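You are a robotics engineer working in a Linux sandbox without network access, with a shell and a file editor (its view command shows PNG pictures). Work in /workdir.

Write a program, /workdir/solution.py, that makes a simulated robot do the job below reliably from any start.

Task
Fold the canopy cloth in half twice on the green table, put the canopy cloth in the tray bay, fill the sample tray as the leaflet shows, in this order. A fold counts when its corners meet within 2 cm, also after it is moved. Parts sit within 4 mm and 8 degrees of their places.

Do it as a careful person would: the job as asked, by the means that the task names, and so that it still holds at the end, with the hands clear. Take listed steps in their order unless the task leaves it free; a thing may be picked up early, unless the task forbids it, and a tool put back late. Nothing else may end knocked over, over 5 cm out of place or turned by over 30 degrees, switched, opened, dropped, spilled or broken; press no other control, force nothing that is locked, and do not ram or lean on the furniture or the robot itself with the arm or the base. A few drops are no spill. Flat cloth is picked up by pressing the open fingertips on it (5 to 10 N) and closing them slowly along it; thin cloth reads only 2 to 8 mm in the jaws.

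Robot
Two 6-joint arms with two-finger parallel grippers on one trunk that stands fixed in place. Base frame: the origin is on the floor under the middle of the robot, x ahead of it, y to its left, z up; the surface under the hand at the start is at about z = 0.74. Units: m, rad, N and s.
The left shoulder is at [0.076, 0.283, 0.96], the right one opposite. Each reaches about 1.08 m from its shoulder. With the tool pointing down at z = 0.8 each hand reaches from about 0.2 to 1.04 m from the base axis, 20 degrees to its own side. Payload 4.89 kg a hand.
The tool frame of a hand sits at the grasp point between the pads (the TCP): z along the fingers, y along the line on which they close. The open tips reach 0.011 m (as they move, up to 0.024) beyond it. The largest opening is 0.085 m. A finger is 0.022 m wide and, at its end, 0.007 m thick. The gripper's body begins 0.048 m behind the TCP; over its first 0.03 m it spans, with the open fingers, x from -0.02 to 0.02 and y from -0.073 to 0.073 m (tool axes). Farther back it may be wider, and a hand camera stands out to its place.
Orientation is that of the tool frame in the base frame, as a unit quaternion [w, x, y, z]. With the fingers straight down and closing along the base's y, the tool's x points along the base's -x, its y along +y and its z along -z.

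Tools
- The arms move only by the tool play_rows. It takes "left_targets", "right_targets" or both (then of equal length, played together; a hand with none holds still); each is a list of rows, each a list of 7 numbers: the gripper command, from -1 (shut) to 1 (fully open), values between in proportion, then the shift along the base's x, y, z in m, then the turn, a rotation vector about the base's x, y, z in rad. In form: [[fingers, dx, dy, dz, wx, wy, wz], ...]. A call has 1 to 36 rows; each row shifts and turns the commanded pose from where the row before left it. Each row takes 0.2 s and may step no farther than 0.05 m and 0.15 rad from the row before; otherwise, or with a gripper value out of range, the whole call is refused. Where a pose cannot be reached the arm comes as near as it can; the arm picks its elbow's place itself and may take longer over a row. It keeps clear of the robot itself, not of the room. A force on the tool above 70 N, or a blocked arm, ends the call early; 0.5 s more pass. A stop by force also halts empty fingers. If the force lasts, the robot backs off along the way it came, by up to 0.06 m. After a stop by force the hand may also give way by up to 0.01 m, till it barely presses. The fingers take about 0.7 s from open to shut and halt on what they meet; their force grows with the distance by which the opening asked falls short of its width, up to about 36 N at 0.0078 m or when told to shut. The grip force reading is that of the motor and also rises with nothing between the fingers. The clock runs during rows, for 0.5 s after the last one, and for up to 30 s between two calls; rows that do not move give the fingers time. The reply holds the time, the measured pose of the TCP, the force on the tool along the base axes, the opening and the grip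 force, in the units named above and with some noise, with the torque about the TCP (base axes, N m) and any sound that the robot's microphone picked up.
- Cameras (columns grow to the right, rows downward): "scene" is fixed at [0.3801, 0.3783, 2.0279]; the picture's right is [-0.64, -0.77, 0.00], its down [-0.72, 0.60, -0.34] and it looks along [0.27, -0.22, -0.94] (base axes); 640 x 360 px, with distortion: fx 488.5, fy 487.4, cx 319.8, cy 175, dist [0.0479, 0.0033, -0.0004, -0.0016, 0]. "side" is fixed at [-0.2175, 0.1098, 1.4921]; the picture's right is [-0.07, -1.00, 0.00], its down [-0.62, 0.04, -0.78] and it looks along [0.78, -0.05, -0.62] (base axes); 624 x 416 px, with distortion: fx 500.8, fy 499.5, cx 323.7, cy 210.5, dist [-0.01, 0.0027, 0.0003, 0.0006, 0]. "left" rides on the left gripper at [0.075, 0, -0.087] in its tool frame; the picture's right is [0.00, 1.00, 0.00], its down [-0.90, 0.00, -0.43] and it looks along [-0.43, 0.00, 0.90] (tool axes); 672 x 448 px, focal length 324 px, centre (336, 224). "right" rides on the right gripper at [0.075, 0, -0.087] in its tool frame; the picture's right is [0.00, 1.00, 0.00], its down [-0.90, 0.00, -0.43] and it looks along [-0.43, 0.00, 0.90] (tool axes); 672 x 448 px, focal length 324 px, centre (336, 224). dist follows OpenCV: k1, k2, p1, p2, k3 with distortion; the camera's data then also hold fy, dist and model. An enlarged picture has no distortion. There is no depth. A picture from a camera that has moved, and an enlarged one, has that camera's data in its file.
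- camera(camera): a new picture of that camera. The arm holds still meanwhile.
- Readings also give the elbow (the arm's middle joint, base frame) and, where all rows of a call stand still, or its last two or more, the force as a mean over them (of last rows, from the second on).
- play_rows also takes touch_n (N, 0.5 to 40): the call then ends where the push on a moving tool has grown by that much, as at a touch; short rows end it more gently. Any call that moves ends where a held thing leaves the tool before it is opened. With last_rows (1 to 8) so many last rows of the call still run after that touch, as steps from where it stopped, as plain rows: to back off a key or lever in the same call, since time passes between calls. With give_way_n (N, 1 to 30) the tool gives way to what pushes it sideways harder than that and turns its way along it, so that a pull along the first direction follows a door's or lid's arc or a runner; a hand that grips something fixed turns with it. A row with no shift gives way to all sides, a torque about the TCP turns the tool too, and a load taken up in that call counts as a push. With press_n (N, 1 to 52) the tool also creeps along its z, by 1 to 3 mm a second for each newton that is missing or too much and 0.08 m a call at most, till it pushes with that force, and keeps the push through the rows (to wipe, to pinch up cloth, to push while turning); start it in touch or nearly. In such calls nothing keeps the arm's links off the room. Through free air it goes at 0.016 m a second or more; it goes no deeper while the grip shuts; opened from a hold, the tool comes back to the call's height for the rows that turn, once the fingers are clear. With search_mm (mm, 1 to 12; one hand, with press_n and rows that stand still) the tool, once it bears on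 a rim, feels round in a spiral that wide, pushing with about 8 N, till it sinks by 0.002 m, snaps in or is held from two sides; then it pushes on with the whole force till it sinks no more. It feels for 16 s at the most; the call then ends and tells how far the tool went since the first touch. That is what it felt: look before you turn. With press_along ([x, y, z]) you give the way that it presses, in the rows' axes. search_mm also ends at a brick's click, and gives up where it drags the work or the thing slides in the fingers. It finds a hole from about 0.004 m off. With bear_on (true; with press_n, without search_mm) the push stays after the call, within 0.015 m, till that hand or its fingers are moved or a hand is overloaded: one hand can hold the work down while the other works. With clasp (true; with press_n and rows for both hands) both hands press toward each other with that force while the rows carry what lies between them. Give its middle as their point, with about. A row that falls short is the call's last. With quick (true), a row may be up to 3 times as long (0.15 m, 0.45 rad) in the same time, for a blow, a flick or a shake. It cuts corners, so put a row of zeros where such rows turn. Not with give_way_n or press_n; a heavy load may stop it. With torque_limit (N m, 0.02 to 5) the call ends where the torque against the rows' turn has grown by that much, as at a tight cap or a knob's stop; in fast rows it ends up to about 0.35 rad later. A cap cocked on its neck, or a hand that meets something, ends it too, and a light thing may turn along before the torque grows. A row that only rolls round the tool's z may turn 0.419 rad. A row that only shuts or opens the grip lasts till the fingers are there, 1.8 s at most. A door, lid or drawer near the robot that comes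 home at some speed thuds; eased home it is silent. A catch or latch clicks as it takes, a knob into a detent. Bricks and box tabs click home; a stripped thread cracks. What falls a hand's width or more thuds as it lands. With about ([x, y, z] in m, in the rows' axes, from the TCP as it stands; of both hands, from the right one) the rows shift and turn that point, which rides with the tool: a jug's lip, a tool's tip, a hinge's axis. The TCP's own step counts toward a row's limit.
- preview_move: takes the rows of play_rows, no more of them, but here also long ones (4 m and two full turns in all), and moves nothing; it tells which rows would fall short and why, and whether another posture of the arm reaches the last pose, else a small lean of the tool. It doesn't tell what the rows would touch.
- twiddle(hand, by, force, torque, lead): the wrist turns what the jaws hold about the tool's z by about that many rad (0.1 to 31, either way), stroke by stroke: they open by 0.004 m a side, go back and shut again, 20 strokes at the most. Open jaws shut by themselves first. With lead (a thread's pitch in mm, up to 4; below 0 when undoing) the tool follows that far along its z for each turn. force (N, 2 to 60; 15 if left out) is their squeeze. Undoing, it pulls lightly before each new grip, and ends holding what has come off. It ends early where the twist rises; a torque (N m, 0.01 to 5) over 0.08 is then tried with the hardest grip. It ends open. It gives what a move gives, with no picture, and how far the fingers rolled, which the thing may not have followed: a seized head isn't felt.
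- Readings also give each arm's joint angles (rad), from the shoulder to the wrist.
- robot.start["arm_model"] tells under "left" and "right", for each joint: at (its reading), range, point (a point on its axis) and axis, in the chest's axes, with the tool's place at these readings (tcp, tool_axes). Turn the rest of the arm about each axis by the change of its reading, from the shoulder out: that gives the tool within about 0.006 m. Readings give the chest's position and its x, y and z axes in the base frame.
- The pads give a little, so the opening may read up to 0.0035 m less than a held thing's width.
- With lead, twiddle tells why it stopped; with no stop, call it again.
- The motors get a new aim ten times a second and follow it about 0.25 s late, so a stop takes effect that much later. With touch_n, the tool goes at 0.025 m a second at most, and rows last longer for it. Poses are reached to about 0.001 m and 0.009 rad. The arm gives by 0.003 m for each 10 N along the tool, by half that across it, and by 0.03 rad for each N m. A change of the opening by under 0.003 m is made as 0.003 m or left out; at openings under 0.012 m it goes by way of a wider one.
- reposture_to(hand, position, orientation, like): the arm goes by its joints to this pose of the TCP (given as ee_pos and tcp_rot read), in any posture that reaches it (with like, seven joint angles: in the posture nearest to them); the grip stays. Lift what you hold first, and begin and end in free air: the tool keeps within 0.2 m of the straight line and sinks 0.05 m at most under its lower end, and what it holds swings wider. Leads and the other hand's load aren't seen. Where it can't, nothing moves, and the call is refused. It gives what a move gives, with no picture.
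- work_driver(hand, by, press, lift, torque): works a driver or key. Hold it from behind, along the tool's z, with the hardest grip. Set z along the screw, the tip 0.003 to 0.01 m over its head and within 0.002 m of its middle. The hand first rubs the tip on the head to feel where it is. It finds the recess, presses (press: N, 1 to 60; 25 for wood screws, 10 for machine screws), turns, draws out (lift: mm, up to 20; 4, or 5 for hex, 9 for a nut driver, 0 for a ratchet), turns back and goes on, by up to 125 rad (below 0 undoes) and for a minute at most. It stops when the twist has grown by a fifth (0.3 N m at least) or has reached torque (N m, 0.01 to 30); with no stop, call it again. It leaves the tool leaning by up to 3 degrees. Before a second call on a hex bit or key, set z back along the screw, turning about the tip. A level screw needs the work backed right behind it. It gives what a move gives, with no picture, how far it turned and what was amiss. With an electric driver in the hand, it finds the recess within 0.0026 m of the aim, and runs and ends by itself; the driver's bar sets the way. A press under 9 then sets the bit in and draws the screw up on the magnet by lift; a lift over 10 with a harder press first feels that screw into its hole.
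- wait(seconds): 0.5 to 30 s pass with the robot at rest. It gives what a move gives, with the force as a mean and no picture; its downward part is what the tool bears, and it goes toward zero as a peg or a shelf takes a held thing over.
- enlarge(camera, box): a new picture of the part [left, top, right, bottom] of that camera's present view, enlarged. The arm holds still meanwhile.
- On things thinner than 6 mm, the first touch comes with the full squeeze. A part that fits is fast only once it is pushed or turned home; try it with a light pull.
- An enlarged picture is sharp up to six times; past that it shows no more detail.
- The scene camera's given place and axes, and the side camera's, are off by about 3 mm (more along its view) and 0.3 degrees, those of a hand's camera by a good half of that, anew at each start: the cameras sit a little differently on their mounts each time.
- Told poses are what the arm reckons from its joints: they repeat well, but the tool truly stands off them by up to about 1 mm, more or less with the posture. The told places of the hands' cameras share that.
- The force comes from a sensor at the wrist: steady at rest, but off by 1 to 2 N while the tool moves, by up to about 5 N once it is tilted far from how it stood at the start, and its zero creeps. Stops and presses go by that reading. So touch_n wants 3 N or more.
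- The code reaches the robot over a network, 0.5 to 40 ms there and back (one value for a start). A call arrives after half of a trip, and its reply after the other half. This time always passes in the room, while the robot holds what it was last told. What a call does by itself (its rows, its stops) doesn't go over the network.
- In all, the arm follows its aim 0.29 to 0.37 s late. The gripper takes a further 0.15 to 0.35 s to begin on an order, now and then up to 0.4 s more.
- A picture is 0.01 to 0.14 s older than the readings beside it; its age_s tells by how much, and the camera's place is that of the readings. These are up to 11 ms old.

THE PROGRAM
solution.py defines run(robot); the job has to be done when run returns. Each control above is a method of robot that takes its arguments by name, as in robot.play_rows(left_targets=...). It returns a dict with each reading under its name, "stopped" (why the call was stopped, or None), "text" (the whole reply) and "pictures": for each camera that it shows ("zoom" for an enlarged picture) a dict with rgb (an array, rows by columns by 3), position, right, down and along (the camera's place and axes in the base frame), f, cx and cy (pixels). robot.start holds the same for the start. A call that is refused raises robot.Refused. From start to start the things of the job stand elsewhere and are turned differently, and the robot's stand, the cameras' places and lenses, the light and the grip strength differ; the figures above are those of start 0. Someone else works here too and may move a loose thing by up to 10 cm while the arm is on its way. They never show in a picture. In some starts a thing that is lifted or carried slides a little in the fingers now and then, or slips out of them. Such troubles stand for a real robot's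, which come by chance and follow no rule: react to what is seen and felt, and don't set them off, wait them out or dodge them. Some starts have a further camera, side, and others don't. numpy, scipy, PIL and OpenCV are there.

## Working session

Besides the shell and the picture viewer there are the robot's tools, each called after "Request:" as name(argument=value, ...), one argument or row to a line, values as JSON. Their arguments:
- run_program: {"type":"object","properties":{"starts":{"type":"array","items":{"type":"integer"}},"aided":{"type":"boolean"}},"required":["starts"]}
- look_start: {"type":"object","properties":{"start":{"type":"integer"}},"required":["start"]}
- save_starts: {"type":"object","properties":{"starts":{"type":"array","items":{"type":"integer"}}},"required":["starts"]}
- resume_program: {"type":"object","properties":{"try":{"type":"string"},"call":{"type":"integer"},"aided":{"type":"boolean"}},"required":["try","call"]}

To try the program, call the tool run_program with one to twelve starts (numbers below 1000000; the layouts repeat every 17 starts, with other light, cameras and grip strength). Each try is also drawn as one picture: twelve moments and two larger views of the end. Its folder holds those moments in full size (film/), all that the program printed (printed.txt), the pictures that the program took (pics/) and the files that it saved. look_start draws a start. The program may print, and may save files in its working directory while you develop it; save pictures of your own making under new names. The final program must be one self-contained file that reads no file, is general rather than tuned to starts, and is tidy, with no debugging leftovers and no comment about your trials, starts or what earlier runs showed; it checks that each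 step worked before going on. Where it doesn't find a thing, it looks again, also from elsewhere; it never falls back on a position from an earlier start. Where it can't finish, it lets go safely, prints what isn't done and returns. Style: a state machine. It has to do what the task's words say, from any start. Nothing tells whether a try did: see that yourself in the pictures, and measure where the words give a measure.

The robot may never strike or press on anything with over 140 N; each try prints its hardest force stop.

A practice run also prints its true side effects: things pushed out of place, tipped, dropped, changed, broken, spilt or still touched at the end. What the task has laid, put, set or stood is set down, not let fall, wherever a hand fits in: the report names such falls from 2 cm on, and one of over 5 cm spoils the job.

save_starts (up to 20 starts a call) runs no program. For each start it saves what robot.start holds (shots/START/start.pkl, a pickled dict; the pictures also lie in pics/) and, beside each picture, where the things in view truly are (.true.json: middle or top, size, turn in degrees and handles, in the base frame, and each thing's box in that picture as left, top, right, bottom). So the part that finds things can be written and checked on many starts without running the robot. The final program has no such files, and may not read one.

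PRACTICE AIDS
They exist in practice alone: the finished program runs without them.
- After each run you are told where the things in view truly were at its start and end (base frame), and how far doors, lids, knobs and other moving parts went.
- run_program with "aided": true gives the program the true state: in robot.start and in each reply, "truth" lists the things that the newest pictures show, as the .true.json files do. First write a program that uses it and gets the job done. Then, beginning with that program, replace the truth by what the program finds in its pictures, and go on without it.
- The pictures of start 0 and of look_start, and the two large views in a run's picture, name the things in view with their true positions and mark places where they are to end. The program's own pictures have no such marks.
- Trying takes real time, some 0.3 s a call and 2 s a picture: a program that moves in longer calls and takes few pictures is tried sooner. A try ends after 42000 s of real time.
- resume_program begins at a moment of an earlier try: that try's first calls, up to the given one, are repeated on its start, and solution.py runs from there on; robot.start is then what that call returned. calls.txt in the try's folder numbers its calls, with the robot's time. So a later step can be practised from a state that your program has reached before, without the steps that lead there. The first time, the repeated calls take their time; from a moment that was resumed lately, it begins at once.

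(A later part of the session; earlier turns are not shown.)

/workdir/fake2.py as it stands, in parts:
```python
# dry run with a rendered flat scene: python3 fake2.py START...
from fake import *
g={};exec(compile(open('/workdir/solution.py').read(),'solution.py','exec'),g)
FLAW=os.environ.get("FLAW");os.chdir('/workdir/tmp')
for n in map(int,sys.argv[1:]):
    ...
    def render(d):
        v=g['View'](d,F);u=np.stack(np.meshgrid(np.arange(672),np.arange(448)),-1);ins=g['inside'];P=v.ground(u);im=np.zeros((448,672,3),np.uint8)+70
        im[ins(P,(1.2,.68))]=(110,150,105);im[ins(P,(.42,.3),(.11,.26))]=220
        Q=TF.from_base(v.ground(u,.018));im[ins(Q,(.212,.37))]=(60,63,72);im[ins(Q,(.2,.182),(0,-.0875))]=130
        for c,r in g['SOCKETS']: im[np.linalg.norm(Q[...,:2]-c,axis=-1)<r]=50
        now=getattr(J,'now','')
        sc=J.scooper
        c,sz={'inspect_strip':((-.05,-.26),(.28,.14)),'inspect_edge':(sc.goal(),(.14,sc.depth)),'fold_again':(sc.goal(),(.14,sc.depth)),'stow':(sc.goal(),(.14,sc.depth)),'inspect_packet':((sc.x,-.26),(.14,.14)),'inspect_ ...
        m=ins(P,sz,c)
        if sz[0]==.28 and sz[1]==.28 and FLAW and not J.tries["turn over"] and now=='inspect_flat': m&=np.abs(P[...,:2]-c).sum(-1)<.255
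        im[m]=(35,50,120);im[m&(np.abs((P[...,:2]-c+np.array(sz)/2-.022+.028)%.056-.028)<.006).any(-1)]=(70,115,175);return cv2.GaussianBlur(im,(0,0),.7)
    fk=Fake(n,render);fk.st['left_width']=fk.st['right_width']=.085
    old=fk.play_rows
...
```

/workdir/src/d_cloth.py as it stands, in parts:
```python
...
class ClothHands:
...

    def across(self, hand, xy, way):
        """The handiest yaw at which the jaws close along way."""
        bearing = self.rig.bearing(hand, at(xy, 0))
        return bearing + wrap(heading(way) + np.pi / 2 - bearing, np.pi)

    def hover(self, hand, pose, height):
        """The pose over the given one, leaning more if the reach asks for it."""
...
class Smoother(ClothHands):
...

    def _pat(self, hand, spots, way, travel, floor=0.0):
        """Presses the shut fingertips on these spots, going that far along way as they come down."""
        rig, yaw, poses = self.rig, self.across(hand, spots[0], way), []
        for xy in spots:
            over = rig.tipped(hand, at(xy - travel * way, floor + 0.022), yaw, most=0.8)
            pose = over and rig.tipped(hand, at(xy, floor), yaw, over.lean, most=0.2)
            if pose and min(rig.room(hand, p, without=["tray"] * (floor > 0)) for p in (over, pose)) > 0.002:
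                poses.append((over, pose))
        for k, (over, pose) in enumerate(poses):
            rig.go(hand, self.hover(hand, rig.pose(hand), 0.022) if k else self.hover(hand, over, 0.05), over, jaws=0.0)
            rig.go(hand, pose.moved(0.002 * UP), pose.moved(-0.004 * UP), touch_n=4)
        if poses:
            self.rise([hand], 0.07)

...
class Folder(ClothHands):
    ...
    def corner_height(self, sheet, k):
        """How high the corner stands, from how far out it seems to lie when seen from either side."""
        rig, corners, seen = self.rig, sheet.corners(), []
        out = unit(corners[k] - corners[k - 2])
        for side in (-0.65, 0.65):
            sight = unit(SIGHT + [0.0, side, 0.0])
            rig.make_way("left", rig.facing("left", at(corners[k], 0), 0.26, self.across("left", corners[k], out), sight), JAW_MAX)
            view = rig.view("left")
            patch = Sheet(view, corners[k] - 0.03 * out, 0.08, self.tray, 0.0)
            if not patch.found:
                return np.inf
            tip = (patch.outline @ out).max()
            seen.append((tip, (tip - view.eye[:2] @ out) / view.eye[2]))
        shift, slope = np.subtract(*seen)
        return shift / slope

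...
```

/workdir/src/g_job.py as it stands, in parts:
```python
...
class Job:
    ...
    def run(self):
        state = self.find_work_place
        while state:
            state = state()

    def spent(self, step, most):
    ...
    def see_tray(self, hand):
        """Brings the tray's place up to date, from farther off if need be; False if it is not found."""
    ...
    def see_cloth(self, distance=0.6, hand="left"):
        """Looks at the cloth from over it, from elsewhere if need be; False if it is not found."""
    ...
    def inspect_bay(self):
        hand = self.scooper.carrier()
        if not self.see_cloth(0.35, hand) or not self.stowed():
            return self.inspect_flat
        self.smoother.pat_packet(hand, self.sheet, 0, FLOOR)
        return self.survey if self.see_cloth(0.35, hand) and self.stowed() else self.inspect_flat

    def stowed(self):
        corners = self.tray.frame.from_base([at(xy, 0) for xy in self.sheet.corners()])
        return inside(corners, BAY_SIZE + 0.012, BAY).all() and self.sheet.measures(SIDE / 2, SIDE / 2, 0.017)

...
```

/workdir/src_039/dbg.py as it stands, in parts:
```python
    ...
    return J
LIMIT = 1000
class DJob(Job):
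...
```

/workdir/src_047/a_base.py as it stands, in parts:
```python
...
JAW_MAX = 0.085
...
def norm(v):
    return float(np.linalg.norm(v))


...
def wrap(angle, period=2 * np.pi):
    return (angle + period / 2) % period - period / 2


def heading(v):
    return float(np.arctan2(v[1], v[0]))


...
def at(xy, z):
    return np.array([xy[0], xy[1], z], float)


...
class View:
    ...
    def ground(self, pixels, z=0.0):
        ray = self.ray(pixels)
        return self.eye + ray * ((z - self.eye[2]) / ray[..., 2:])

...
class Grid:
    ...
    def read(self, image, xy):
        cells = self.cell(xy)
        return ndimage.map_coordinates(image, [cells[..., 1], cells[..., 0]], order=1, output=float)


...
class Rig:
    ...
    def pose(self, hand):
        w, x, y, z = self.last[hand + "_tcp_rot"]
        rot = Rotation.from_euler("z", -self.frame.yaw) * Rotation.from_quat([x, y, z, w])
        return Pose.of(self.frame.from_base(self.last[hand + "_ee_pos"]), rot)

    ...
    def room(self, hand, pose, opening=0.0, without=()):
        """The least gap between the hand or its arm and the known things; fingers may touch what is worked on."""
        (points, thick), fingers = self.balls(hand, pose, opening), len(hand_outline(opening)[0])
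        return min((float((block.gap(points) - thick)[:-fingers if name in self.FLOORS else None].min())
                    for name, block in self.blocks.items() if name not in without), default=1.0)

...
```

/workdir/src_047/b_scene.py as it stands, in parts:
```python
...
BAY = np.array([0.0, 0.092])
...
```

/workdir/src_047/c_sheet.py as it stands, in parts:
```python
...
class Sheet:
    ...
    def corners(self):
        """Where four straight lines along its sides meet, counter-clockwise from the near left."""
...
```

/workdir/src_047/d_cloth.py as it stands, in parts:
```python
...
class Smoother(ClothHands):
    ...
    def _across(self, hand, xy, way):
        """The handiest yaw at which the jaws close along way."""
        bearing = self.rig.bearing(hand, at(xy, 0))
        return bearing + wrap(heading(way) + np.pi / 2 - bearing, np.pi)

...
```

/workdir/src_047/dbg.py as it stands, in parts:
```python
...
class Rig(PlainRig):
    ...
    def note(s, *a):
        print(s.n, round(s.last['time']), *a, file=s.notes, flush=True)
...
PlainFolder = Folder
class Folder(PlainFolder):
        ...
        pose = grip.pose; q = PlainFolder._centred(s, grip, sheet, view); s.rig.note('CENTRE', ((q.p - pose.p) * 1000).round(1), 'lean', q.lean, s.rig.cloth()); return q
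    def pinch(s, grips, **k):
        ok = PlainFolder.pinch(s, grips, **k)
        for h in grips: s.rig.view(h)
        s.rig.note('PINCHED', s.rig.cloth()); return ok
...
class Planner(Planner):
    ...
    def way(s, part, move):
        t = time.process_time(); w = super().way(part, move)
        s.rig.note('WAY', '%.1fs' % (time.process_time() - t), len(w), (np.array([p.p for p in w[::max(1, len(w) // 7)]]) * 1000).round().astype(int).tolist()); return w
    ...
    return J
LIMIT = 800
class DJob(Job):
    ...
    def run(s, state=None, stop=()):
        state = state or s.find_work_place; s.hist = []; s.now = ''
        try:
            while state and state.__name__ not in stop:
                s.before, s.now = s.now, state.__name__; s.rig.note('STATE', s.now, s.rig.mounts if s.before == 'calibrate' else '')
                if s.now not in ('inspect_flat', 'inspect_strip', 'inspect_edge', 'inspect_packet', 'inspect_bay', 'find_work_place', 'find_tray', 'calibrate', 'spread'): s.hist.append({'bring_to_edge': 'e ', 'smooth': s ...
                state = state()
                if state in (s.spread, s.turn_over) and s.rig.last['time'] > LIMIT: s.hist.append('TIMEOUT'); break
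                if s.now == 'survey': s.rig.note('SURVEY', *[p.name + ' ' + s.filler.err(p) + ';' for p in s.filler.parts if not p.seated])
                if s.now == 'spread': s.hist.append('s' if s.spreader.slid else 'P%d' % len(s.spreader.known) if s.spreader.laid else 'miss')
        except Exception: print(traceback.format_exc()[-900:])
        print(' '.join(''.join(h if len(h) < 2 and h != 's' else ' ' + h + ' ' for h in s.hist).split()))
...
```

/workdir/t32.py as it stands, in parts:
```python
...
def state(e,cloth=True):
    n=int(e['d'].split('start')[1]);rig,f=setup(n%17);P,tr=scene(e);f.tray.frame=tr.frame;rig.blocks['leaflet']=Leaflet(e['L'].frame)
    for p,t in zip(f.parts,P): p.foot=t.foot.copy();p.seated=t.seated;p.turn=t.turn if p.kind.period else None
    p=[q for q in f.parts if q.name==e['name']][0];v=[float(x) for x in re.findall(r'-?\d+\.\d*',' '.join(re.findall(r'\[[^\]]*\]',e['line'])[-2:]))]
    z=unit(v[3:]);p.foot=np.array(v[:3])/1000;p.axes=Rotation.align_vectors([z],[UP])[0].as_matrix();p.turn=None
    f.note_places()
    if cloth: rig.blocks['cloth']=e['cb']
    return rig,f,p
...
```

```bash
cd /workdir; cat src/f_fill.py
```

```text
# ---------------------------------------------------------------- handling the parts

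class Grip(collections.namedtuple("Grip", "yaw pitch height bite width opening")):
    """The hand on a part: how far up its axis the pads are, how far the fingertips go past that, and the jaws."""

    SQUEEZE = 0.011

    def on(self, part):
        pose = Pose(part.placed(self.height * UP), self.yaw, self.pitch * toward(self.yaw))
        return pose.backed(finger_length(self.width) - self.bite)


# A part's next move: the grip where it is, the grip at the goal, the part at the goal, and whether that is its socket.
Move = collections.namedtuple("Move", "start end goal seats")


class Planner:
    """Chooses how a part is taken, where it goes, and by which way."""

    HAND = "right"
    CLEAR, GAP, BITE = 0.1, 0.02, 0.012

    def __init__(self, rig, tray):
        self.rig, self.tray = rig, tray

    def home(self, part):
        """A copy of the part in its socket."""
        return part.standing(self.tray.place(SOCKETS[part.socket][0], FLOOR))

    def hover(self, pose):
        return pose.backed(self.CLEAR / -pose.axes[2, 2])

    def sunk(self, part, grip):
        """How deep the fingertips would be in the table or the plate."""
        pose = grip.on(part)
        fingers = pose.p + hand_outline(grip.width)[0] @ pose.axes.T
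        return -min(self.rig.blocks[name].gap(fingers).min() for name in Rig.FLOORS)

    def _room(self, part, grip):
        """The least gap for the open hand on and over the part, up to 1 cm, or -1 if it does not reach there."""
        rig, pose = self.rig, grip.on(part)
        poses = [pose, pose.moved(self.CLEAR * UP), self.hover(pose)]
        if not all(rig.reaches(self.HAND, pose) for pose in poses):
            return -1.0
        return min(0.01, *(rig.room(self.HAND, pose, grip.opening, [part.name]) for pose in poses))

    def _grips(self, part, yaws, pitches, depths, width, opening):
        """(merit, grip) for each yaw and pitch that has room, at the first (height, bite) that stays off the floor."""
        rig, now = self.rig, self.rig.pose(self.HAND)
        roll, bearing = wrap(now.yaw - rig.bearing(self.HAND, now.p)), rig.bearing(self.HAND, part.foot)
        for yaw in yaws:
            for pitch in pitches:
                grips = (Grip(yaw, pitch, *depth, width, min(opening, JAW_MAX)) for depth in depths)
                grip = next((grip for grip in grips if self.sunk(part, grip) < -0.001), None)
                room = self._room(part, grip) if grip else -1.0
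                if room > 0.0012:
                    yield room + 0.5 * grip.bite - 0.001 * abs(wrap(yaw - bearing) - roll), grip

    def move(self, part):
        """The move that brings the part nearest to being seated, or None."""
        if part.upright():
            any_yaw = self.rig.bearing(self.HAND, part.foot) + np.radians(np.arange(0, 360, 7.5))
            if part.kind is not KINDS["handle"] or part.turn is None:
                return self._move_upright(part, any_yaw)
            off_button = part.turn + np.radians(np.add.outer([0, 180], [0, 15, -15, 30, -30, 38, -38, 44, -44]).ravel())
            return self._move_upright(part, off_button) or self._move_upright(part, any_yaw)
        options = itertools.chain(self._across(part, 0.0, 0.013), self._endwise(part), *(
            self._across(part, askew, spare) for spare in (0.013, 0.005) for askew in (0.01, 0.25, -0.25, 0.5, -0.5, 0.7, -0.7)))
        return self._to_free_spot(part, options)

    def _move_upright(self, part, yaws):
        rig, kind, goal = self.rig, part.kind, self.home(part)
        bearings = [rig.bearing(self.HAND, foot) for foot in (part.foot, goal.foot)]
        depths = [(kind.hold + self.BITE, bite) for bite in (self.BITE, 0.009, 0.006)]
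        socket_room = functools.cache(lambda grip: self._room(goal, grip) if self.sunk(goal, grip) < 0.0075 else -1.0)
        direct, other = [], []
        for spare, lean in itertools.product((0.01, 0.006), [*np.arange(0.0, 0.55, 0.1), *np.arange(0.6, 0.97, 0.04)]):
            if direct and max(merit for merit, _ in direct) > 0.024 - 0.03 * lean or other and spare < 0.01 and not lean:
                break
            for merit, grip in self._grips(part, yaws, {lean, -lean}, depths, kind.width, kind.width + spare):
                other.append((merit - 0.03 * lean, grip))
                for yaw in self._socket_yaws(part, grip.yaw):
                    end = grip._replace(yaw=yaw, opening=kind.width + 0.005)
                    if socket_room(end) > 0.0005:
                        twist = abs(wrap(yaw - bearings[1]) - wrap(grip.yaw - bearings[0]))
                        direct.append((other[-1][0] + socket_room(end) - 0.0005 * twist, Move(grip, end, goal, True)))
        if direct:
            return max(direct, key=lambda option: option[0])[1]
        return self._to_free_spot(part, [(grip, grip.pitch, None) for _, grip in sorted(other, reverse=True)])

    def _socket_yaws(self, part, yaw):
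        """The yaws at the socket that turn the part as the leaflet shows, if it is taken at this yaw."""
        period = part.kind.period
        if period is None or part.turn is None:
            return self.tray.frame.yaw + np.radians(np.arange(0, 360, 15))
        return yaw + self.tray.frame.yaw + BUTTON_HEADING - part.turn + np.arange(0, 2 * np.pi - 0.01, period)

    def _across(self, part, askew, spare):
        """Options for a toppled part with the jaws on its sides: first to stand it up, then to lay it elsewhere."""
        kind, axis = part.kind, part.axes[:, 2]
        yaws = heading(axis) + askew + np.radians(np.arange(0, 360, 30 if axis[2] < -0.98 else 180))
        opening = 2 * kind.radius / np.cos(askew) + 0.03 * abs(askew) + spare
        standing, laying = [], []
        for most in (0.008, 0.004):
            depths = list(itertools.product((kind.waist, kind.hold + self.BITE), np.arange(most, -0.001, -0.002)))
            for merit, grip in self._grips(part, yaws, np.arange(-1.0, 1.01, 0.1), depths, kind.width, opening):
                side = np.copysign(1.0, axis[:2] @ toward(grip.yaw))
                for options, rest, way in [(laying, np.pi / 2, np.pi * (side < 0))] + [(standing, 0.0, None)] * (abs(askew) < 0.1):
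                    pitch = grip.pitch + side * (part.tilt() - rest)
                    if abs(pitch) < 1.05:
                        options.append((merit - 0.02 * (grip.pitch ** 2 + pitch ** 2), (grip, pitch, way)))
        for options in (standing, laying):
            yield from (option for _, option in sorted(options, key=lambda entry: -entry[0]))

    def _endwise(self, part):
        """Options for laying a lying part elsewhere with the jaws on its ends."""
        kind, axis = part.kind, part.axes[:, 2]
        yaws = heading(axis) + np.array([0.5, -0.5] if abs(axis[2]) < 0.25 else []) * np.pi
        depths = [(kind.height / 2, bite) for bite in (0.01, 0.006, 0.003)]
        grips = self._grips(part, yaws, np.arange(-0.8, 0.81, 0.1), depths, kind.height, kind.height + 0.012)
        for _, grip in sorted(grips, key=lambda entry: 0.02 * entry[1].pitch ** 2 - entry[0]):
            yield grip, grip.pitch, heading(axis) - grip.yaw

    def aside(self, part, move):
        """The move that stands a held part on the table instead, or None."""
        return self._to_free_spot(part, [(move.start._replace(yaw=move.end.yaw), move.end.pitch, None)])

    def _free_spots(self, part):
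        """Clear places near the part and its socket, where the hand can come from any side."""
        rig, found = self.rig, []
        spots = Grid([-0.1, FRONT + 0.05], [TABLE[0] / 2 - 0.05, 0.05], 0.02).points().reshape(-1, 3)
        space = np.min([block.beside(spots) for name, block in rig.blocks.items() if name not in ("table", part.name)], 0)
        cost = sum(np.linalg.norm(spots - foot, axis=1) for foot in (part.foot, self.home(part).foot)) / 2
        cost += 3 * np.maximum(rig.blocks["table"].beside(spots), -0.1) - 10 * np.minimum(space, 0.06 if part.upright() else 0.08)
        for k in np.argsort(cost):
            bearing = rig.bearing(self.HAND, spots[k])
            far = at(spots[k, :2] + 0.02 * toward(bearing), 0.18)
            if space[k] > part.kind.radius + 0.015 and all(norm(spots[k] - spot) > 0.045 for spot in found) \
                    and all(rig.reaches(self.HAND, Pose(far, bearing + turn)) for turn in (-2, 0, 2)):
                found.append(spots[k])
                if len(found) == 8:
                    break
        return found

    def _can_raise(self, part):
        """Whether the hand has room to take the lying part slantwise from its top, as it must to stand it up."""
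        kind = part.kind
        return self._room(part, Grip(heading(-part.axes[:, 2]), 0.7, kind.waist, 0.0, kind.width, 2 * kind.radius + 0.013)) > 0.008

    def _to_free_spot(self, part, options):
        """The first option that has room at a free spot, or None.

        An option is a grip, the pitch at the end, and where the part then points, from the hand's yaw;
        None for that if it stands. It is laid with its top toward the robot, from where it is easy to stand up.
        """
        spots = self._free_spots(part)
        for grip, pitch, way in options:
            for spot in spots:
                wanted, most = (grip.yaw, 180) if way is None else (self.rig.bearing(self.HAND, spot) + np.pi - way, 60)
                for turn in sorted(np.radians(np.arange(-most, most + 1, 20)), key=abs):
                    end, goal = grip._replace(yaw=wanted + turn, pitch=pitch), part.standing(spot)
                    if way is not None:
                        goal = part.posed(at(spot, part.kind.radius), Rotation.from_euler("yz", [np.pi / 2, end.yaw + way]).as_matrix())
                    if self.sunk(goal, end) > -0.001:
                        break
                    if self._room(goal, end) > 0.006 and (way is None or self._can_raise(goal)):
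                        return Move(grip, end, goal, False)
        return None

    def _track(self, part, start, end):
        """Four points over the table, joined by a way that keeps off tall things, the cloth and the edges."""
        rig, grid = self.rig, Grid(-TABLE / 2 - 0.1, TABLE / 2 + 0.1, 0.01)
        points = grid.points()
        ground = np.max([block.top * (block.beside(points) < (0.08 if name == "leaflet" else part.kind.radius + 0.018))
                         for name, block in rig.blocks.items() if name != part.name], 0)
        root = rig.frame.from_base(rig.arms[self.HAND].root)[:2]
        beyond = np.linalg.norm(points[..., :2] - root, axis=-1) - max(norm(start - root), norm(end - root), 0.75)
        toll = 1 + (ground / 0.025) ** 2 + 20 * inside(self.tray.frame.from_base(points), BAY_SIZE + 0.04, BAY)
        toll += 300 * np.maximum(rig.blocks["table"].beside(points) + 0.06, 0) + 3000 * np.maximum(beyond, 0)
        best, chance = np.linspace(start, end, 4), np.random.default_rng(0)
        for spread in (0.1, 0.05, 0.02, 0.01):
            tracks = best + np.pad(spread * chance.standard_normal((300, 2, 2)), ((1, 0), (1, 1), (0, 0)))
            tolls = grid.read(toll, np.linspace(tracks[:, :-1], tracks[:, 1:], 30)).mean(0)
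            best = tracks[(tolls * np.linalg.norm(np.diff(tracks, axis=1), axis=-1)).sum(1).argmin()]
        return best

    def _clear(self, part, load, width, pose):
        """The pose at the height where the load has a gap under it and the hand has room, and that room."""
        points = pose.p + load @ pose.axes.T
        rise = max(block.top - points[(block.beside(points) < 0.01) | (name == "table"), 2].min(initial=1.0)
                   for name, block in self.rig.blocks.items() if name not in (part.name, "leaflet"))
        pose = pose.moved((rise + self.GAP) * UP)
        while True:
            room = self.rig.room(self.HAND, pose, width, [part.name])
            if room > 0.01 or (pose.p + load @ pose.axes.T)[:, 2].min() > self.CLEAR:
                return pose, min(room, 0.01)
            pose = pose.moved(0.01 * UP)

    def way(self, part, move):
        """Poses that carry the held part to over its goal, never far over what lies beneath it."""
        rig = self.rig
        start, end = (rig.unwound(self.HAND, pose) for pose in (rig.pose(self.HAND), move.end.on(move.goal)))
        load = (move.goal.points() - end.p) @ end.axes
        track = self._track(part, start.p[:2], end.p[:2])
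        along = np.cumsum([0, *np.linalg.norm(np.diff(track, axis=0), axis=1)])
        turns = np.array([[start.yaw, start.lean @ toward(start.yaw)], [end.yaw, move.end.pitch]])
        steps = np.linspace(0, 1, 2 + int(along[-1] / 0.015 + np.abs(turns[1] - turns[0]).sum() / 0.2))
        ways = []
        for going, turning in ((steps, steps), (1.5 * steps, 2 * steps - 1), (1.5 * steps - 0.5, 2 * steps)):
            places = np.column_stack([np.interp(going * along[-1], along, track[:, k]) for k in (0, 1)])
            angles = turns[0] + np.clip(turning, 0, 1)[:, None] * (turns[1] - turns[0])
            poses, rooms = zip(*[self._clear(part, load, move.end.width, Pose(at(xy, 0.1), yaw, pitch * toward(yaw)))
                                 for xy, (yaw, pitch) in zip(places, angles)])
            heights = ndimage.grey_dilation([pose.p[2] for pose in poses], structure=[-0.05, -0.025, 0, 0, 0, -0.025, -0.05], mode="nearest")
            poses = [pose.placed(at(pose.p, z)) for pose, z in zip(poses, heights)]
            ways.append((min(rooms) - max(0, max(rig.posture(self.HAND, pose).stretch for pose in poses) - Rig.STRETCH), poses))
            if ways[-1][0] >= 0.01:
                break
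        return max(ways, key=lambda way: way[0])[1]


class Filler:
    """Looks at the parts, takes them from the table and sets them into their sockets."""

    HAND = Planner.HAND
    SLANTED = np.array([-0.47, 0.0, 0.883])

    def __init__(self, rig, tray):
        self.rig, self.tray = rig, tray
        self.planner = Planner(rig, tray)
        self.parts = [Part(*step) for step in LEAFLET]
        self.wide = None

    def note_places(self):
        """Brings the things that the arms keep clear of up to date."""
        frame, blocks = self.tray.frame, {name: self.rig.blocks[name] for name in ("table", "leaflet")}
        blocks["plate"] = Block(frame.origin, TRAY, PLATE, frame.yaw)
        for k, side in enumerate(np.array([(1, 0), (-1, 0), (0, 1), (0, -1)])):
            blocks[f"rim {k}"] = Block(self.tray.place(side * (TRAY / 2 - 0.003)), np.where(side, 0.006, TRAY), RIM, frame.yaw)
        for part in self.parts:
            if part.seated:
                part.take_pose(self.planner.home(part))
            if part.foot is not None:
                blocks[part.name] = part.block()
        self.rig.blocks = blocks

    def besides(self, part):
        """Everything that may hide the part."""
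        return [other for other in self.parts if other is not part and other.foot is not None] + [self.rig.blocks["leaflet"]]

    def travel(self, pose, jaws):
        """Takes the empty hand to a pose over the parts, round the leaflet if that is in the way."""
        rig, start = self.rig, self.rig.pose(self.HAND)
        rig.jaws[self.HAND], top = jaws, max(start.p[2], pose.p[2])
        ways = [[pose]] + [[end.placed([end.p[0] + aside, min(end.p[1], front), top + rise]) for end in (start, pose)] + [pose]
                           for aside, front, rise in ((0.0, 1.0, 0.0), (0.02, -0.03, 0.0), (0.07, -0.05, 0.03))]
        rig.go(self.HAND, *max(ways, key=lambda way: min(rig.room_along(self.HAND, way), 0.02)))

    # -- looking

    def survey(self, spots):
        rig, views = self.rig, []
        for spot in spots:
            bearing = rig.bearing(self.HAND, at(spot, 0))
            self.travel(rig.facing(self.HAND, at(spot, 0), 0.45, np.pi * (np.cos(bearing) < 0)), JAW_MAX)
            views.append(rig.view(self.HAND))
        return views

    def see_tray(self, view, afresh=False):
        """Brings the tray's place up to date; False if the view does not show it."""
        view = view.without([part for part in self.parts if part.foot is not None])
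        found = self.tray.follow(view, (0.006, 0.003, 0.0015), 18) or afresh and self.tray.search(view)
        self.note_places()
        return found

    def _close_up(self, part, spare):
        """Tints of an enlarged picture of the part and of so much around it."""
        self.wide = self.rig.view(self.HAND)
        box = self.wide.box((part.points()[:, None] + spare * np.vstack([np.eye(3), -np.eye(3)])).reshape(-1, 3))
        return Tints(self.rig.view(self.HAND, box), self.tray, self.besides(part))

    def sight(self, part, grip):
        """Measures an upright part from over it; False if it does not show so there."""
        self.travel(self.planner.hover(grip.on(part)), grip.opening)
        tints = self._close_up(part, 0.009)
        fit, self.score = max((part.fitted(part.covers([tints]), reaches, Part.SLIDING)
                               for reaches in ((0.01, 0.005, 0.002), (0.004, 0.002))), key=lambda fit: fit[1])
        part.take_pose(fit)
        return self.score > (0.15 if part.colour == "silver" else 0.33) and part.read_turn(tints.view)

    def crowded(self, part):
        """Whether the last picture shows something unknown beside the part."""
        things = self.besides(part) + [part, self.tray.block()]
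        return Tints(self.wide, self.tray, things).strange_area(part.foot, 0.07) > 0.00015

    def is_home(self, part):
        off = part.foot - self.planner.home(part).foot
        if not part.upright() or norm(off[:2]) > 0.005 or abs(off[2]) > 0.006:
            return False
        return part.kind is not KINDS["handle"] or abs(wrap(part.turn - self.tray.frame.yaw - BUTTON_HEADING)) < np.radians(6)

    def _look_from(self, part, yaw, pitch=0.0):
        rig, bearing = self.rig, self.rig.bearing(self.HAND, part.middle())
        poses = [rig.facing(self.HAND, part.middle(), distance, bearing + np.clip(wrap(yaw + turn - bearing), -2.4, 2.4), self.SLANTED, pitch)
                 for distance in (0.27, 0.33, 0.42, 0.55) for turn in (0.0, 0.5, -0.5)]
        self.travel(max(poses, key=lambda pose: min(rig.room(self.HAND, pose, JAW_MAX), 0.025)), JAW_MAX)
        return self._close_up(part, 0.055 - part.kind.radius)

    def examine(self, part):
        """Looks at the part from three sides to find how it stands or lies; False if it is not there."""
        bearing = self.rig.bearing(self.HAND, part.middle())
        sights = [self._look_from(part, bearing + turn) for turn in (-2.0, 0.0, 2.0)]
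        self.score = part.examine(sights, self.tray)
        if self.score < 0.25:
            return False
        if part.kind is KINDS["handle"]:
            if part.axes[:, 2] @ at(-toward(bearing), 1.5) < 0:
                part.take_pose(part.inverted())
            end = sights[1] if part.upright() else self._look_from(part, heading(-part.axes[:, 2]), 0.35)
            if not part.read_turn(end.view):
                part.take_pose(part.inverted())
        if part.upright():
            floors = np.array([FLOOR, PLATE] if self.tray.block().beside(part.foot) < 0 else [0.0])
            part.take_pose(part.standing(at(part.middle(), floors[np.abs(floors - part.foot[2]).argmin()])))
            part.read_turn(sights[1].view)
        return True

    # -- the moves

    def holds(self, grip):
        return -Grip.SQUEEZE + 0.002 < self.rig.width(self.HAND) - grip.width < 0.009

    def pick(self, part, grip):
        """Closes the jaws on the part; False if the hand meets something first or finds nothing."""
        rig, pose = self.rig, grip.on(part)
        self.travel(pose.moved(Planner.CLEAR * UP), grip.opening)
        rig.go(self.HAND, pose.placed(at(pose.p, part.points()[:, 2].max() + 0.035)))
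        if not rig.go(self.HAND, pose, touch_n=5):
            return False
        rig.set_jaws({self.HAND: grip.width - Grip.SQUEEZE})
        return self.holds(grip)

    def carry(self, part, move):
        """Lifts the held part and takes it to over its goal; False if the hand is stopped or has lost it."""
        first, *way = self.planner.way(part, move)
        return all(self.rig.go(self.HAND, *poses, speed=0.12) and self.holds(move.end) for poses in ([first], way))

    def let_go(self, grip):
        rig = self.rig
        rig.set_jaws({self.HAND: grip.opening})
        pose = rig.pose(self.HAND)
        rig.go(self.HAND, pose.moved(0.03 * UP), speed=0.06)
        rig.go(self.HAND, pose.moved(Planner.CLEAR * UP))

    def release(self, grip):
        """Opens the hand where it is, after lowering what it may still hold until that touches."""
        if self.rig.jaws[self.HAND] < grip.width and self.holds(grip):
            self.rig.go(self.HAND, self.rig.pose(self.HAND).moved(-0.15 * UP), touch_n=3)
        self.let_go(grip)

    def lower(self, move):
        """Brings the held part straight down to its goal, or until it touches."""
        rig, pose, height = self.rig, move.end.on(move.goal), self.rig.pose(self.HAND).p[2]
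        if rig.go(self.HAND, pose.placed(at(pose.p, height)), pose.placed(at(pose.p, min(height, pose.p[2] + 0.03))), speed=0.1):
            rig.go(self.HAND, pose.moved(-0.004 * UP), touch_n=3)

    def insert(self, move):
        """Lowers the held part into its socket, feeling for it if need be; False if it does not go in."""
        rig, bottom = self.rig, move.end.on(move.goal).p[2] + max(self.planner.sunk(move.goal, move.end), 0.0)
        self.lower(move)
        for feeling in (dict(press_n=7, give_way_n=2), dict(press_n=8, search_mm=5)):
            if self.holds(move.end) and rig.pose(self.HAND).p[2] > bottom + 0.0035:
                rig.play({self.HAND: [rig.row(self.HAND)] * 4}, press_along=[0.0, 0.0, -1.0], **feeling)
        return self.holds(move.end) and rig.pose(self.HAND).p[2] <= bottom + 0.0035
```

```bash
cd /workdir; python - <<'E'
s=open('src/g_job.py').read()
def rep(a,b,n=1):
    global s
    assert s.count(a)>=1,a
    s=s.replace(a,b) if n==0 else s.replace(a,b,n)
rep("BAY_SIZE + 0.012, BAY)","BAY_SIZE + 0.02, BAY)")
rep('''        if not self.see_cloth(0.35, hand) or not self.stowed():
''','''        if not (self.see_tray(hand) and self.see_cloth(0.35, hand) and self.stowed()):
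''')
open('src/g_job.py','w').write(s)
s=open('src/dbg.py').read()
rep('''    def pinch(s, grips, **k):''','''    def corner_height(s, sheet, k):
        z = PlainFolder.corner_height(s, sheet, k); C = s.rig.corners()
        t = 0 if C is None else C[np.linalg.norm(C[:, :2] - sheet.corners()[k], axis=1).argmin(), 2]
        s.rig.note('HEIGHT', k, '%.1f %.1f' % (z * 1000, t * 1000)); s.rig.log.append('h%d=%.1f(%.0f)' % (k, z * 1000, t * 1000)); return z
    def pinch(s, grips, **k):''')
rep("                state = state()\n","                state = state(); s.hist += s.rig.log; s.rig.log = []\n")
rep("'turn_over': 'FLIP',","'turn_over': 'FLIP', 'choose_fold': '',")
rep("LIMIT = 800","LIMIT = 1000")
open('src/dbg.py','w').write(s)
s=open('fake2.py').read()
rep("'inspect_packet':((sc.x,-.26),(.14,.14)),","'inspect_packet':((sc.x,-.26),(.14,.14)),'pat_packet':((sc.x,-.26),(.14,.14)),")
rep("        m=ins(P,sz,c)\n","        m=ins(P,sz,c)\n        if now=='choose_fold': print('   eye',v.eye.round(3),'lean',J.rig.pose('left').lean.round(2),'room %.3f'%J.rig.room('left',J.rig.pose('left'),.085))\n        if now=='choose_fold' and K1 and v.eye[0]<-.05: m=ins(v.ground(u,.006),sz,c)\n")
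rep('FLAW=os.environ.get("FLAW");','FLAW=os.environ.get("FLAW");K1=os.environ.get("K1");')
open('fake2.py','w').write(s)
E
./build.sh a_base.py b_scene.py c_sheet.py d_cloth.py e_parts.py f_fill.py g_job.py dbg.py x_cloth.py; K1=1 python fake2.py 0 5 2 4 6 2>&1 | cut -c1-400
```

```text
start 0
   eye [-0.061 -0.104  0.214] lean [ 0. -0.] room 0.153
   eye [-0.155 -0.004  0.256] lean [-0.43  0.41] room 0.171
   eye [ 0.217 -0.382  0.214] lean [ 0. -0.] room 0.128
   eye [-0.061 -0.104  0.214] lean [-0. -0.] room 0.153
   eye [-0.155 -0.004  0.256] lean [-0.43  0.41] room 0.171
   eye [ 0.217 -0.382  0.214] lean [0. 0.] room 0.128
   eye [-0.061 -0.104  0.214] lean [-0. -0.] room 0.153
   eye [-0.155 -0.004  0.256] lean [-0.43  0.41] room 0.171
   eye [ 0.217 -0.382  0.214] lean [-0.  0.] room 0.128
   eye [-0.061 -0.104  0.214] lean [-0. -0.] room 0.153
   eye [-0.155 -0.004  0.256] lean [-0.43  0.41] room 0.171
   eye [ 0.217 -0.382  0.214] lean [-0.  0.] room 0.128
   eye [-0.061 -0.104  0.214] lean [ 0. -0.] room 0.153
   eye [-0.155 -0.004  0.256] lean [-0.43  0.41] room 0.171
   eye [ 0.217 -0.382  0.214] lean [-0.  0.] room 0.128
   eye [-0.061 -0.104  0.214] lean [ 0. -0.] room 0.153
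   eye [-0.155 -0.004  0.256] lean [-0.43  0.41] room 0.171
   eye [ 0.217 -0.382  0.214] lean [ 0. -0.] room 0.128
   eye [-0.061 -0.104  0.214] lean [-0. -0.] room 0.153
   eye [-0.155 -0.004  0.256] lean [-0.43  0.41] room 0.171
   eye [ 0.217 -0.382  0.214] lean [-0.  0.] room 0.128
   eye [-0.061 -0.104  0.214] lean [ 0. -0.] room 0.153
   eye [-0.155 -0.004  0.256] lean [-0.43  0.41] room 0.171
   eye [ 0.217 -0.382  0.214] lean [ 0. -0.] room 0.128
   eye [-0.061 -0.104  0.214] lean [-0.  0.] room 0.153
   eye [-0.155 -0.004  0.256] lean [-0.43  0.41] room 0.171
   eye [ 0.217 -0.382  0.214] lean [-0.  0.] room 0.128
Not done: the cloth could not be laid flat
0.66 s 0.66 s 0.99/1,1,0,1 P2 0.99/2,1,0,1 h3=inf(0) h1=inf(0) FLIP 0.99/1,1,1,2 P2 0.99/2,1,0,1 h3=inf(0) h1=inf(0) FLIP 0.99/1,1,1,2 P2 0.99/2,1,0,1 h3=inf(0) h1=inf(0) FLIP 0.99/1,1,1,2 P2 0.99/2,1,0,1 h3=inf(0) h1=inf(0) FLIP 0.99/1,1,1,2 P2 0.99/2,1,0,1 h3=inf(0) h1=inf(0) FLIP 0.99/1,1,1,2 P2 0.99/2,1,0,1 h3=inf(0) h1=inf(0) FLIP 0.99/1,1,1,2 P2 0.99/2,1,0,1 h3=inf(0) h1=inf(0) FLIP 0.99/1,1
724 s 398 calls {'tray': [0.12, -0.31]}
start 5
   unreachable spread left [-0.163 -0.047  0.038] [ 0.979  1.85  -0.92 ]
   unreachable spread right [ 0.079 -0.06   0.038] [0.979 2.124 0.202]
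   unreachable spread left [-0.163 -0.047  0.029] [ 0.979  1.863 -0.92 ]
   unreachable spread right [ 0.079 -0.06   0.03 ] [0.979 2.135 0.202]
   unreachable spread right [ 0.078 -0.078  0.05 ] [0.978 2.116 0.183]
   eye [-0.061 -0.105  0.214] lean [ 0. -0.] room 0.153
   eye [-0.149  0.004  0.254] lean [-0.46  0.38] room 0.172
   eye [ 0.217 -0.382  0.214] lean [ 0. -0.] room 0.128
   unreachable spread left [-0.163 -0.046  0.038] [ 0.979  1.858 -0.885]
   unreachable spread left [-0.163 -0.046  0.029] [ 0.978  1.871 -0.885]
   eye [-0.061 -0.105  0.214] lean [ 0. -0.] room 0.153
   eye [-0.149  0.004  0.254] lean [-0.46  0.38] room 0.172
   eye [ 0.217 -0.382  0.214] lean [-0.  0.] room 0.128
   unreachable spread left [-0.163 -0.046  0.038] [ 0.979  1.858 -0.885]
   unreachable spread left [-0.163 -0.046  0.029] [ 0.978  1.871 -0.885]
   eye [-0.061 -0.105  0.214] lean [ 0. -0.] room 0.153
   eye [-0.149  0.004  0.254] lean [-0.46  0.38] room 0.172
   eye [ 0.217 -0.382  0.214] lean [-0.  0.] room 0.128
   unreachable spread left [-0.163 -0.046  0.038] [ 0.979  1.858 -0.885]
   unreachable spread left [-0.163 -0.046  0.029] [ 0.978  1.871 -0.885]
   eye [-0.061 -0.105  0.214] lean [ 0. -0.] room 0.153
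   eye [-0.149  0.004  0.254] lean [-0.46  0.38] room 0.172
   eye [ 0.217 -0.382  0.214] lean [ 0. -0.] room 0.128
   unreachable spread left [-0.163 -0.046  0.038] [ 0.979  1.858 -0.885]
   unreachable spread left [-0.163 -0.046  0.029] [ 0.978  1.871 -0.885]
   eye [-0.061 -0.105  0.214] lean [ 0. -0.] room 0.153
   eye [-0.149  0.004  0.254] lean [-0.46  0.38] room 0.172
   eye [ 0.217 -0.382  0.214] lean [0. 0.] room 0.128
   unreachable spread left [-0.163 -0.046  0.038] [ 0.979  1.858 -0.885]
   unreachable spread left [-0.163 -0.046  0.029] [ 0.978  1.871 -0.885]
   eye [-0.061 -0.105  0.214] lean [ 0. -0.] room 0.153
   eye [-0.149  0.004  0.254] lean [-0.46  0.38] room 0.172
   eye [ 0.217 -0.382  0.214] lean [ 0. -0.] room 0.128
   unreachable spread left [-0.163 -0.046  0.038] [ 0.979  1.858 -0.885]
   unreachable spread left [-0.163 -0.046  0.029] [ 0.978  1.871 -0.885]
   eye [-0.061 -0.105  0.214] lean [ 0. -0.] room 0.153
   eye [-0.149  0.004  0.254] lean [-0.46  0.38] room 0.172
   eye [ 0.217 -0.382  0.214] lean [0. 0.] room 0.128
   unreachable spread left [-0.163 -0.046  0.038] [ 0.979  1.858 -0.885]
   unreachable spread left [-0.163 -0.046  0.029] [ 0.978  1.871 -0.885]
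   eye [-0.061 -0.105  0.214] lean [ 0. -0.] room 0.153
   eye [-0.149  0.004  0.254] lean [-0.46  0.38] room 0.172
   eye [ 0.217 -0.382  0.214] lean [0. 0.] room 0.128
   unreachable spread left [-0.163 -0.046  0.038] [ 0.979  1.858 -0.885]
   unreachable spread left [-0.163 -0.046  0.029] [ 0.978  1.871 -0.885]
   eye [-0.061 -0.105  0.214] lean [ 0. -0.] room 0.153
   eye [-0.149  0.004  0.254] lean [-0.46  0.38] room 0.172
   eye [ 0.217 -0.382  0.214] lean [0. 0.] room 0.128
Not done: the cloth could not be laid flat
0.66 s 0.66 s 0.99/2,1,1,2 P2 0.99/2,2,1,1 h3=inf(0) h1=inf(0) FLIP 0.99/2,2,1,2 P2 0.99/2,2,1,1 h3=inf(0) h1=inf(0) FLIP 0.99/2,2,1,2 P2 0.99/2,2,1,1 h3=inf(0) h1=inf(0) FLIP 0.99/2,2,1,2 P2 0.99/2,2,1,1 h3=inf(0) h1=inf(0) FLIP 0.99/2,2,1,2 P2 0.99/2,2,1,1 h3=inf(0) h1=inf(0) FLIP 0.99/2,2,1,2 P2 0.99/2,2,1,1 h3=inf(0) h1=inf(0) FLIP 0.99/2,2,1,2 P2 0.99/2,2,1,1 h3=inf(0) h1=inf(0) FLIP 0.99/2,2
731 s 398 calls {'tray': [0.12, -0.31]}
start 2
   eye [-0.317 -0.015  0.226] lean [-0.    0.25] room 0.168
   eye [-0.039 -0.237  0.214] lean [-0. -0.] room 0.111
   eye [ 0.162 -0.437  0.214] lean [-0. -0.] room 0.099
   eye [-0.317 -0.015  0.226] lean [-0.    0.25] room 0.168
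   eye [-0.039 -0.237  0.214] lean [-0.  0.] room 0.111
   eye [ 0.162 -0.437  0.214] lean [-0.  0.] room 0.099
   eye [-0.317 -0.015  0.226] lean [-0.    0.25] room 0.168
   eye [-0.039 -0.237  0.214] lean [-0. -0.] room 0.111
   eye [ 0.162 -0.437  0.214] lean [-0. -0.] room 0.099
   eye [-0.317 -0.015  0.226] lean [-0.    0.25] room 0.168
   eye [-0.039 -0.237  0.214] lean [-0. -0.] room 0.111
   eye [ 0.162 -0.437  0.214] lean [-0. -0.] room 0.099
   eye [-0.317 -0.015  0.226] lean [-0.    0.25] room 0.168
   eye [-0.039 -0.237  0.214] lean [-0.  0.] room 0.111
   eye [ 0.162 -0.437  0.214] lean [-0.  0.] room 0.099
   eye [-0.317 -0.015  0.226] lean [-0.    0.25] room 0.168
   eye [-0.039 -0.237  0.214] lean [-0.  0.] room 0.111
   eye [ 0.162 -0.437  0.214] lean [-0.  0.] room 0.099
   eye [-0.317 -0.015  0.226] lean [-0.    0.25] room 0.168
   eye [-0.039 -0.237  0.214] lean [-0.  0.] room 0.111
   eye [ 0.162 -0.437  0.214] lean [-0.  0.] room 0.099
   eye [-0.317 -0.015  0.226] lean [-0.    0.25] room 0.168
   eye [-0.039 -0.237  0.214] lean [-0.  0.] room 0.111
   eye [ 0.162 -0.437  0.214] lean [-0.  0.] room 0.099
   eye [-0.317 -0.015  0.226] lean [-0.    0.25] room 0.168
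   eye [-0.039 -0.237  0.214] lean [-0.  0.] room 0.111
   eye [ 0.162 -0.437  0.214] lean [-0.  0.] room 0.099
Not done: the cloth could not be laid flat
0.66 s 0.66 s 0.99/2,2,0,2 P2 0.99/2,1,0,1 h3=inf(0) h1=inf(0) FLIP 0.99/2,2,1,1 P2 0.99/2,1,0,1 h3=inf(0) h1=inf(0) FLIP 0.99/2,2,1,1 P2 0.99/2,1,0,1 h3=inf(0) h1=inf(0) FLIP 0.99/2,2,1,1 P2 0.99/2,1,0,1 h3=inf(0) h1=inf(0) FLIP 0.99/2,2,1,1 P2 0.99/2,1,0,1 h3=inf(0) h1=inf(0) FLIP 0.99/2,2,1,1 P2 0.99/2,1,0,1 h3=inf(0) h1=inf(0) FLIP 0.99/2,2,1,1 P2 0.99/2,1,0,1 h3=inf(0) h1=inf(0) FLIP 0.99/2,2
764 s 424 calls {'tray': [0.12, -0.3]}
start 4
   eye [-0.313 -0.016  0.228] lean [-0.02  0.25] room 0.168
   eye [-0.039 -0.237  0.214] lean [-0. -0.] room 0.111
   eye [ 0.162 -0.437  0.214] lean [-0. -0.] room 0.099
   eye [-0.313 -0.016  0.228] lean [-0.02  0.25] room 0.168
   eye [-0.039 -0.237  0.214] lean [-0.  0.] room 0.111
   eye [ 0.162 -0.437  0.214] lean [-0.  0.] room 0.099
   eye [-0.313 -0.016  0.228] lean [-0.02  0.25] room 0.168
   eye [-0.039 -0.237  0.214] lean [-0.  0.] room 0.111
   eye [ 0.162 -0.437  0.214] lean [-0.  0.] room 0.099
   eye [-0.313 -0.016  0.228] lean [-0.02  0.25] room 0.168
   eye [-0.039 -0.237  0.214] lean [ 0. -0.] room 0.111
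   eye [ 0.162 -0.437  0.214] lean [ 0. -0.] room 0.099
   eye [-0.313 -0.016  0.228] lean [-0.02  0.25] room 0.168
   eye [-0.039 -0.237  0.214] lean [-0.  0.] room 0.111
   eye [ 0.162 -0.437  0.214] lean [-0.  0.] room 0.099
   eye [-0.313 -0.016  0.228] lean [-0.02  0.25] room 0.168
   eye [-0.039 -0.237  0.214] lean [-0.  0.] room 0.111
   eye [ 0.162 -0.437  0.214] lean [-0.  0.] room 0.099
   eye [-0.313 -0.016  0.228] lean [-0.02  0.25] room 0.168
   eye [-0.039 -0.237  0.214] lean [0. 0.] room 0.111
   eye [ 0.162 -0.437  0.214] lean [0. 0.] room 0.099
   eye [-0.313 -0.016  0.228] lean [-0.02  0.25] room 0.168
   eye [-0.039 -0.237  0.214] lean [ 0. -0.] room 0.111
   eye [ 0.162 -0.437  0.214] lean [ 0. -0.] room 0.099
   eye [-0.313 -0.016  0.228] lean [-0.02  0.25] room 0.168
   eye [-0.039 -0.237  0.214] lean [ 0. -0.] room 0.111
   eye [ 0.162 -0.437  0.214] lean [ 0. -0.] room 0.099
Not done: the cloth could not be laid flat
0.66 s 0.66 s 0.99/2,1,1,1 P2 0.99/2,2,1,1 h3=inf(0) h1=inf(0) FLIP 0.99/2,1,0,1 P2 0.99/2,2,1,1 h3=inf(0) h1=inf(0) FLIP 0.99/2,1,0,1 P2 0.99/2,2,1,1 h3=inf(0) h1=inf(0) FLIP 0.99/2,1,0,1 P2 0.99/2,2,1,1 h3=inf(0) h1=inf(0) FLIP 0.99/2,1,0,1 P2 0.99/2,2,1,1 h3=inf(0) h1=inf(0) FLIP 0.99/2,1,0,1 P2 0.99/2,2,1,1 h3=inf(0) h1=inf(0) FLIP 0.99/2,1,0,1 P2 0.99/2,2,1,1 h3=inf(0) h1=inf(0) FLIP 0.99/2,1
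766 s 424 calls {'tray': [0.12, -0.3]}
start 6
   eye [-0.319 -0.013  0.224] lean [0.01 0.25] room 0.167
   eye [-0.039 -0.237  0.214] lean [0. 0.] room 0.110
   eye [ 0.161 -0.438  0.214] lean [0. 0.] room 0.100
   eye [-0.319 -0.013  0.224] lean [0.01 0.25] room 0.167
   eye [-0.039 -0.237  0.214] lean [0. 0.] room 0.110
   eye [ 0.161 -0.438  0.214] lean [0. 0.] room 0.100
   eye [-0.319 -0.013  0.224] lean [0.01 0.25] room 0.167
   eye [-0.039 -0.237  0.214] lean [0. 0.] room 0.110
   eye [ 0.161 -0.438  0.214] lean [0. 0.] room 0.100
   eye [-0.319 -0.013  0.224] lean [0.01 0.25] room 0.167
   eye [-0.039 -0.237  0.214] lean [0. 0.] room 0.110
   eye [ 0.161 -0.438  0.214] lean [0. 0.] room 0.100
   eye [-0.319 -0.013  0.224] lean [0.01 0.25] room 0.167
   eye [-0.039 -0.237  0.214] lean [0. 0.] room 0.110
   eye [ 0.161 -0.438  0.214] lean [0. 0.] room 0.100
   eye [-0.319 -0.013  0.224] lean [0.01 0.25] room 0.167
   eye [-0.039 -0.237  0.214] lean [0. 0.] room 0.110
   eye [ 0.161 -0.438  0.214] lean [0. 0.] room 0.100
   eye [-0.319 -0.013  0.224] lean [0.01 0.25] room 0.167
   eye [-0.039 -0.237  0.214] lean [0. 0.] room 0.110
   eye [ 0.161 -0.438  0.214] lean [0. 0.] room 0.100
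   eye [-0.319 -0.013  0.224] lean [0.01 0.25] room 0.167
   eye [-0.039 -0.237  0.214] lean [0. 0.] room 0.110
   eye [ 0.161 -0.438  0.214] lean [0. 0.] room 0.100
   eye [-0.319 -0.013  0.224] lean [0.01 0.25] room 0.167
   eye [-0.039 -0.237  0.214] lean [0. 0.] room 0.110
   eye [ 0.161 -0.438  0.214] lean [0. 0.] room 0.100
Not done: the cloth could not be laid flat
0.66 s 0.66 s 0.99/2,1,1,1 P2 0.99/1,1,0,1 h3=inf(0) h1=inf(0) FLIP 0.99/2,1,0,1 P2 0.99/1,1,0,1 h3=inf(0) h1=inf(0) FLIP 0.99/2,1,0,1 P2 0.99/1,1,0,1 h3=inf(0) h1=inf(0) FLIP 0.99/2,1,0,1 P2 0.99/1,1,0,1 h3=inf(0) h1=inf(0) FLIP 0.99/2,1,0,1 P2 0.99/1,1,0,1 h3=inf(0) h1=inf(0) FLIP 0.99/2,1,0,1 P2 0.99/1,1,0,1 h3=inf(0) h1=inf(0) FLIP 0.99/2,1,0,1 P2 0.99/1,1,0,1 h3=inf(0) h1=inf(0) FLIP 0.99/2,1
769 s 424 calls {'tray': [0.12, -0.31]}
```

```bash
cd /workdir; python - <<'E'
s=open('src/d_cloth.py').read()
def rep(a,b,n=1):
    global s
    assert s.count(a)>=1,a
    s=s.replace(a,b) if n==0 else s.replace(a,b,n)
rep("for side in (-0.65, 0.65):","for side in (-0.55, 0.85):")
rep('0.26, self.across("left", corners[k], out), sight), JAW_MAX)','0.29, heading(out) - np.pi / 2, sight), JAW_MAX)')
rep("corners[k] - 0.03 * out, 0.08, self.tray, 0.0)","corners[k] - 0.04 * out, 0.09, self.tray, 0.0)")
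acr='''    def across(self, hand, xy, way):
        """The handiest yaw at which the jaws close along way."""
        bearing = self.rig.bearing(hand, at(xy, 0))
        return bearing + wrap(heading(way) + np.pi / 2 - bearing, np.pi)

'''
rep(acr,'')
rep("    def _pat(self,",acr.replace('def across','def _across')+"    def _pat(self,")
rep("self.across(","self._across(",0)
open('src/d_cloth.py','w').write(s)
E
./build.sh a_base.py b_scene.py c_sheet.py d_cloth.py e_parts.py f_fill.py g_job.py dbg.py x_cloth.py; for n in 0 5 2 6; do K1=1 python fake2.py $n 2>&1 | grep -v "unreachable spread" | cut -c1-300 | head -12; done
```

```text
start 0
   eye [-0.199 -0.079  0.286] lean [-0.43  0.41] room 0.192
   eye [-0.084 -0.193  0.217] lean [ 0. -0.] room 0.143
   eye [ 0.22  -0.376  0.25 ] lean [-0.  0.] room 0.152
   eye [-0.016 -0.148  0.217] lean [-0.  0.] room 0.156
0.66 s 0.66 s 0.99/1,1,0,1 P2 0.99/2,1,0,1 h3=5.8(0) h1=-0.0(0) fold_once 0.49 e 0.49 fold_again 0.25 pat_packet 0.25 e 0.24 stow 0.25 0.25
260 s 161 calls {'tray': [0.12, -0.31]}
start 5
   eye [-0.191 -0.071  0.287] lean [-0.46  0.38] room 0.184
   eye [-0.084 -0.193  0.217] lean [-0.  0.] room 0.143
   eye [ 0.22  -0.376  0.25 ] lean [ 0. -0.] room 0.152
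   eye [-0.016 -0.149  0.217] lean [ 0. -0.] room 0.156
0.66 s 0.66 s 0.99/2,1,1,2 P2 0.99/2,2,1,1 h3=6.2(0) h1=-0.0(0) fold_once 0.50 e 0.49 fold_again 0.25 pat_packet 0.25 e 0.24 stow 0.25 0.25
260 s 161 calls {'tray': [0.12, -0.31]}
start 2
   eye [-0.32  -0.017  0.259] lean [-0.   0.2] room 0.198
   eye [-0.084 -0.193  0.217] lean [0. 0.] room 0.143
   unreachable choose_fold left [ 0.125 -0.518  0.014] [0.436 4.297 2.961]
   eye [ 0.134 -0.57   0.118] lean [0.43 0.96] room 0.173
   eye [-0.016 -0.148  0.217] lean [ 0. -0.] room 0.156
0.66 s 0.66 s 0.99/2,2,0,2 P2 0.99/2,1,0,1 h3=6.4(0) h1=-0.0(0) fold_once 0.49 e 0.49 fold_again 0.24 pat_packet 0.25 e 0.24 stow 0.25 0.25
273 s 164 calls {'tray': [0.12, -0.3]}
start 6
   eye [-0.323 -0.028  0.257] lean [0.01 0.25] room 0.200
   eye [-0.085 -0.192  0.217] lean [0. 0.] room 0.143
   unreachable choose_fold left [ 0.116 -0.528  0.02 ] [0.465 4.208 3.011]
   eye [ 0.119 -0.57   0.126] lean [0.49 0.93] room 0.180
   eye [-0.015 -0.149  0.217] lean [-0. -0.] room 0.156
Not done: the cloth could not be brought to the table's edge
0.66 s 0.66 s 0.99/2,1,1,1 P2 0.99/1,1,0,1 h3=6.1(0) h1=0.2(0) fold_once 0.50 e 0.49 e 0.49 e 0.49 e 0.49 e 0.49 e 0.49 e 0.49 e 0.49 e 0.49 e 0.49 e 0.49 e 0.49 e 0.49 e 0.49 e 0.49 e 0.49 e finish
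283 s 181 calls {'tray': [0.12, -0.31]}
```

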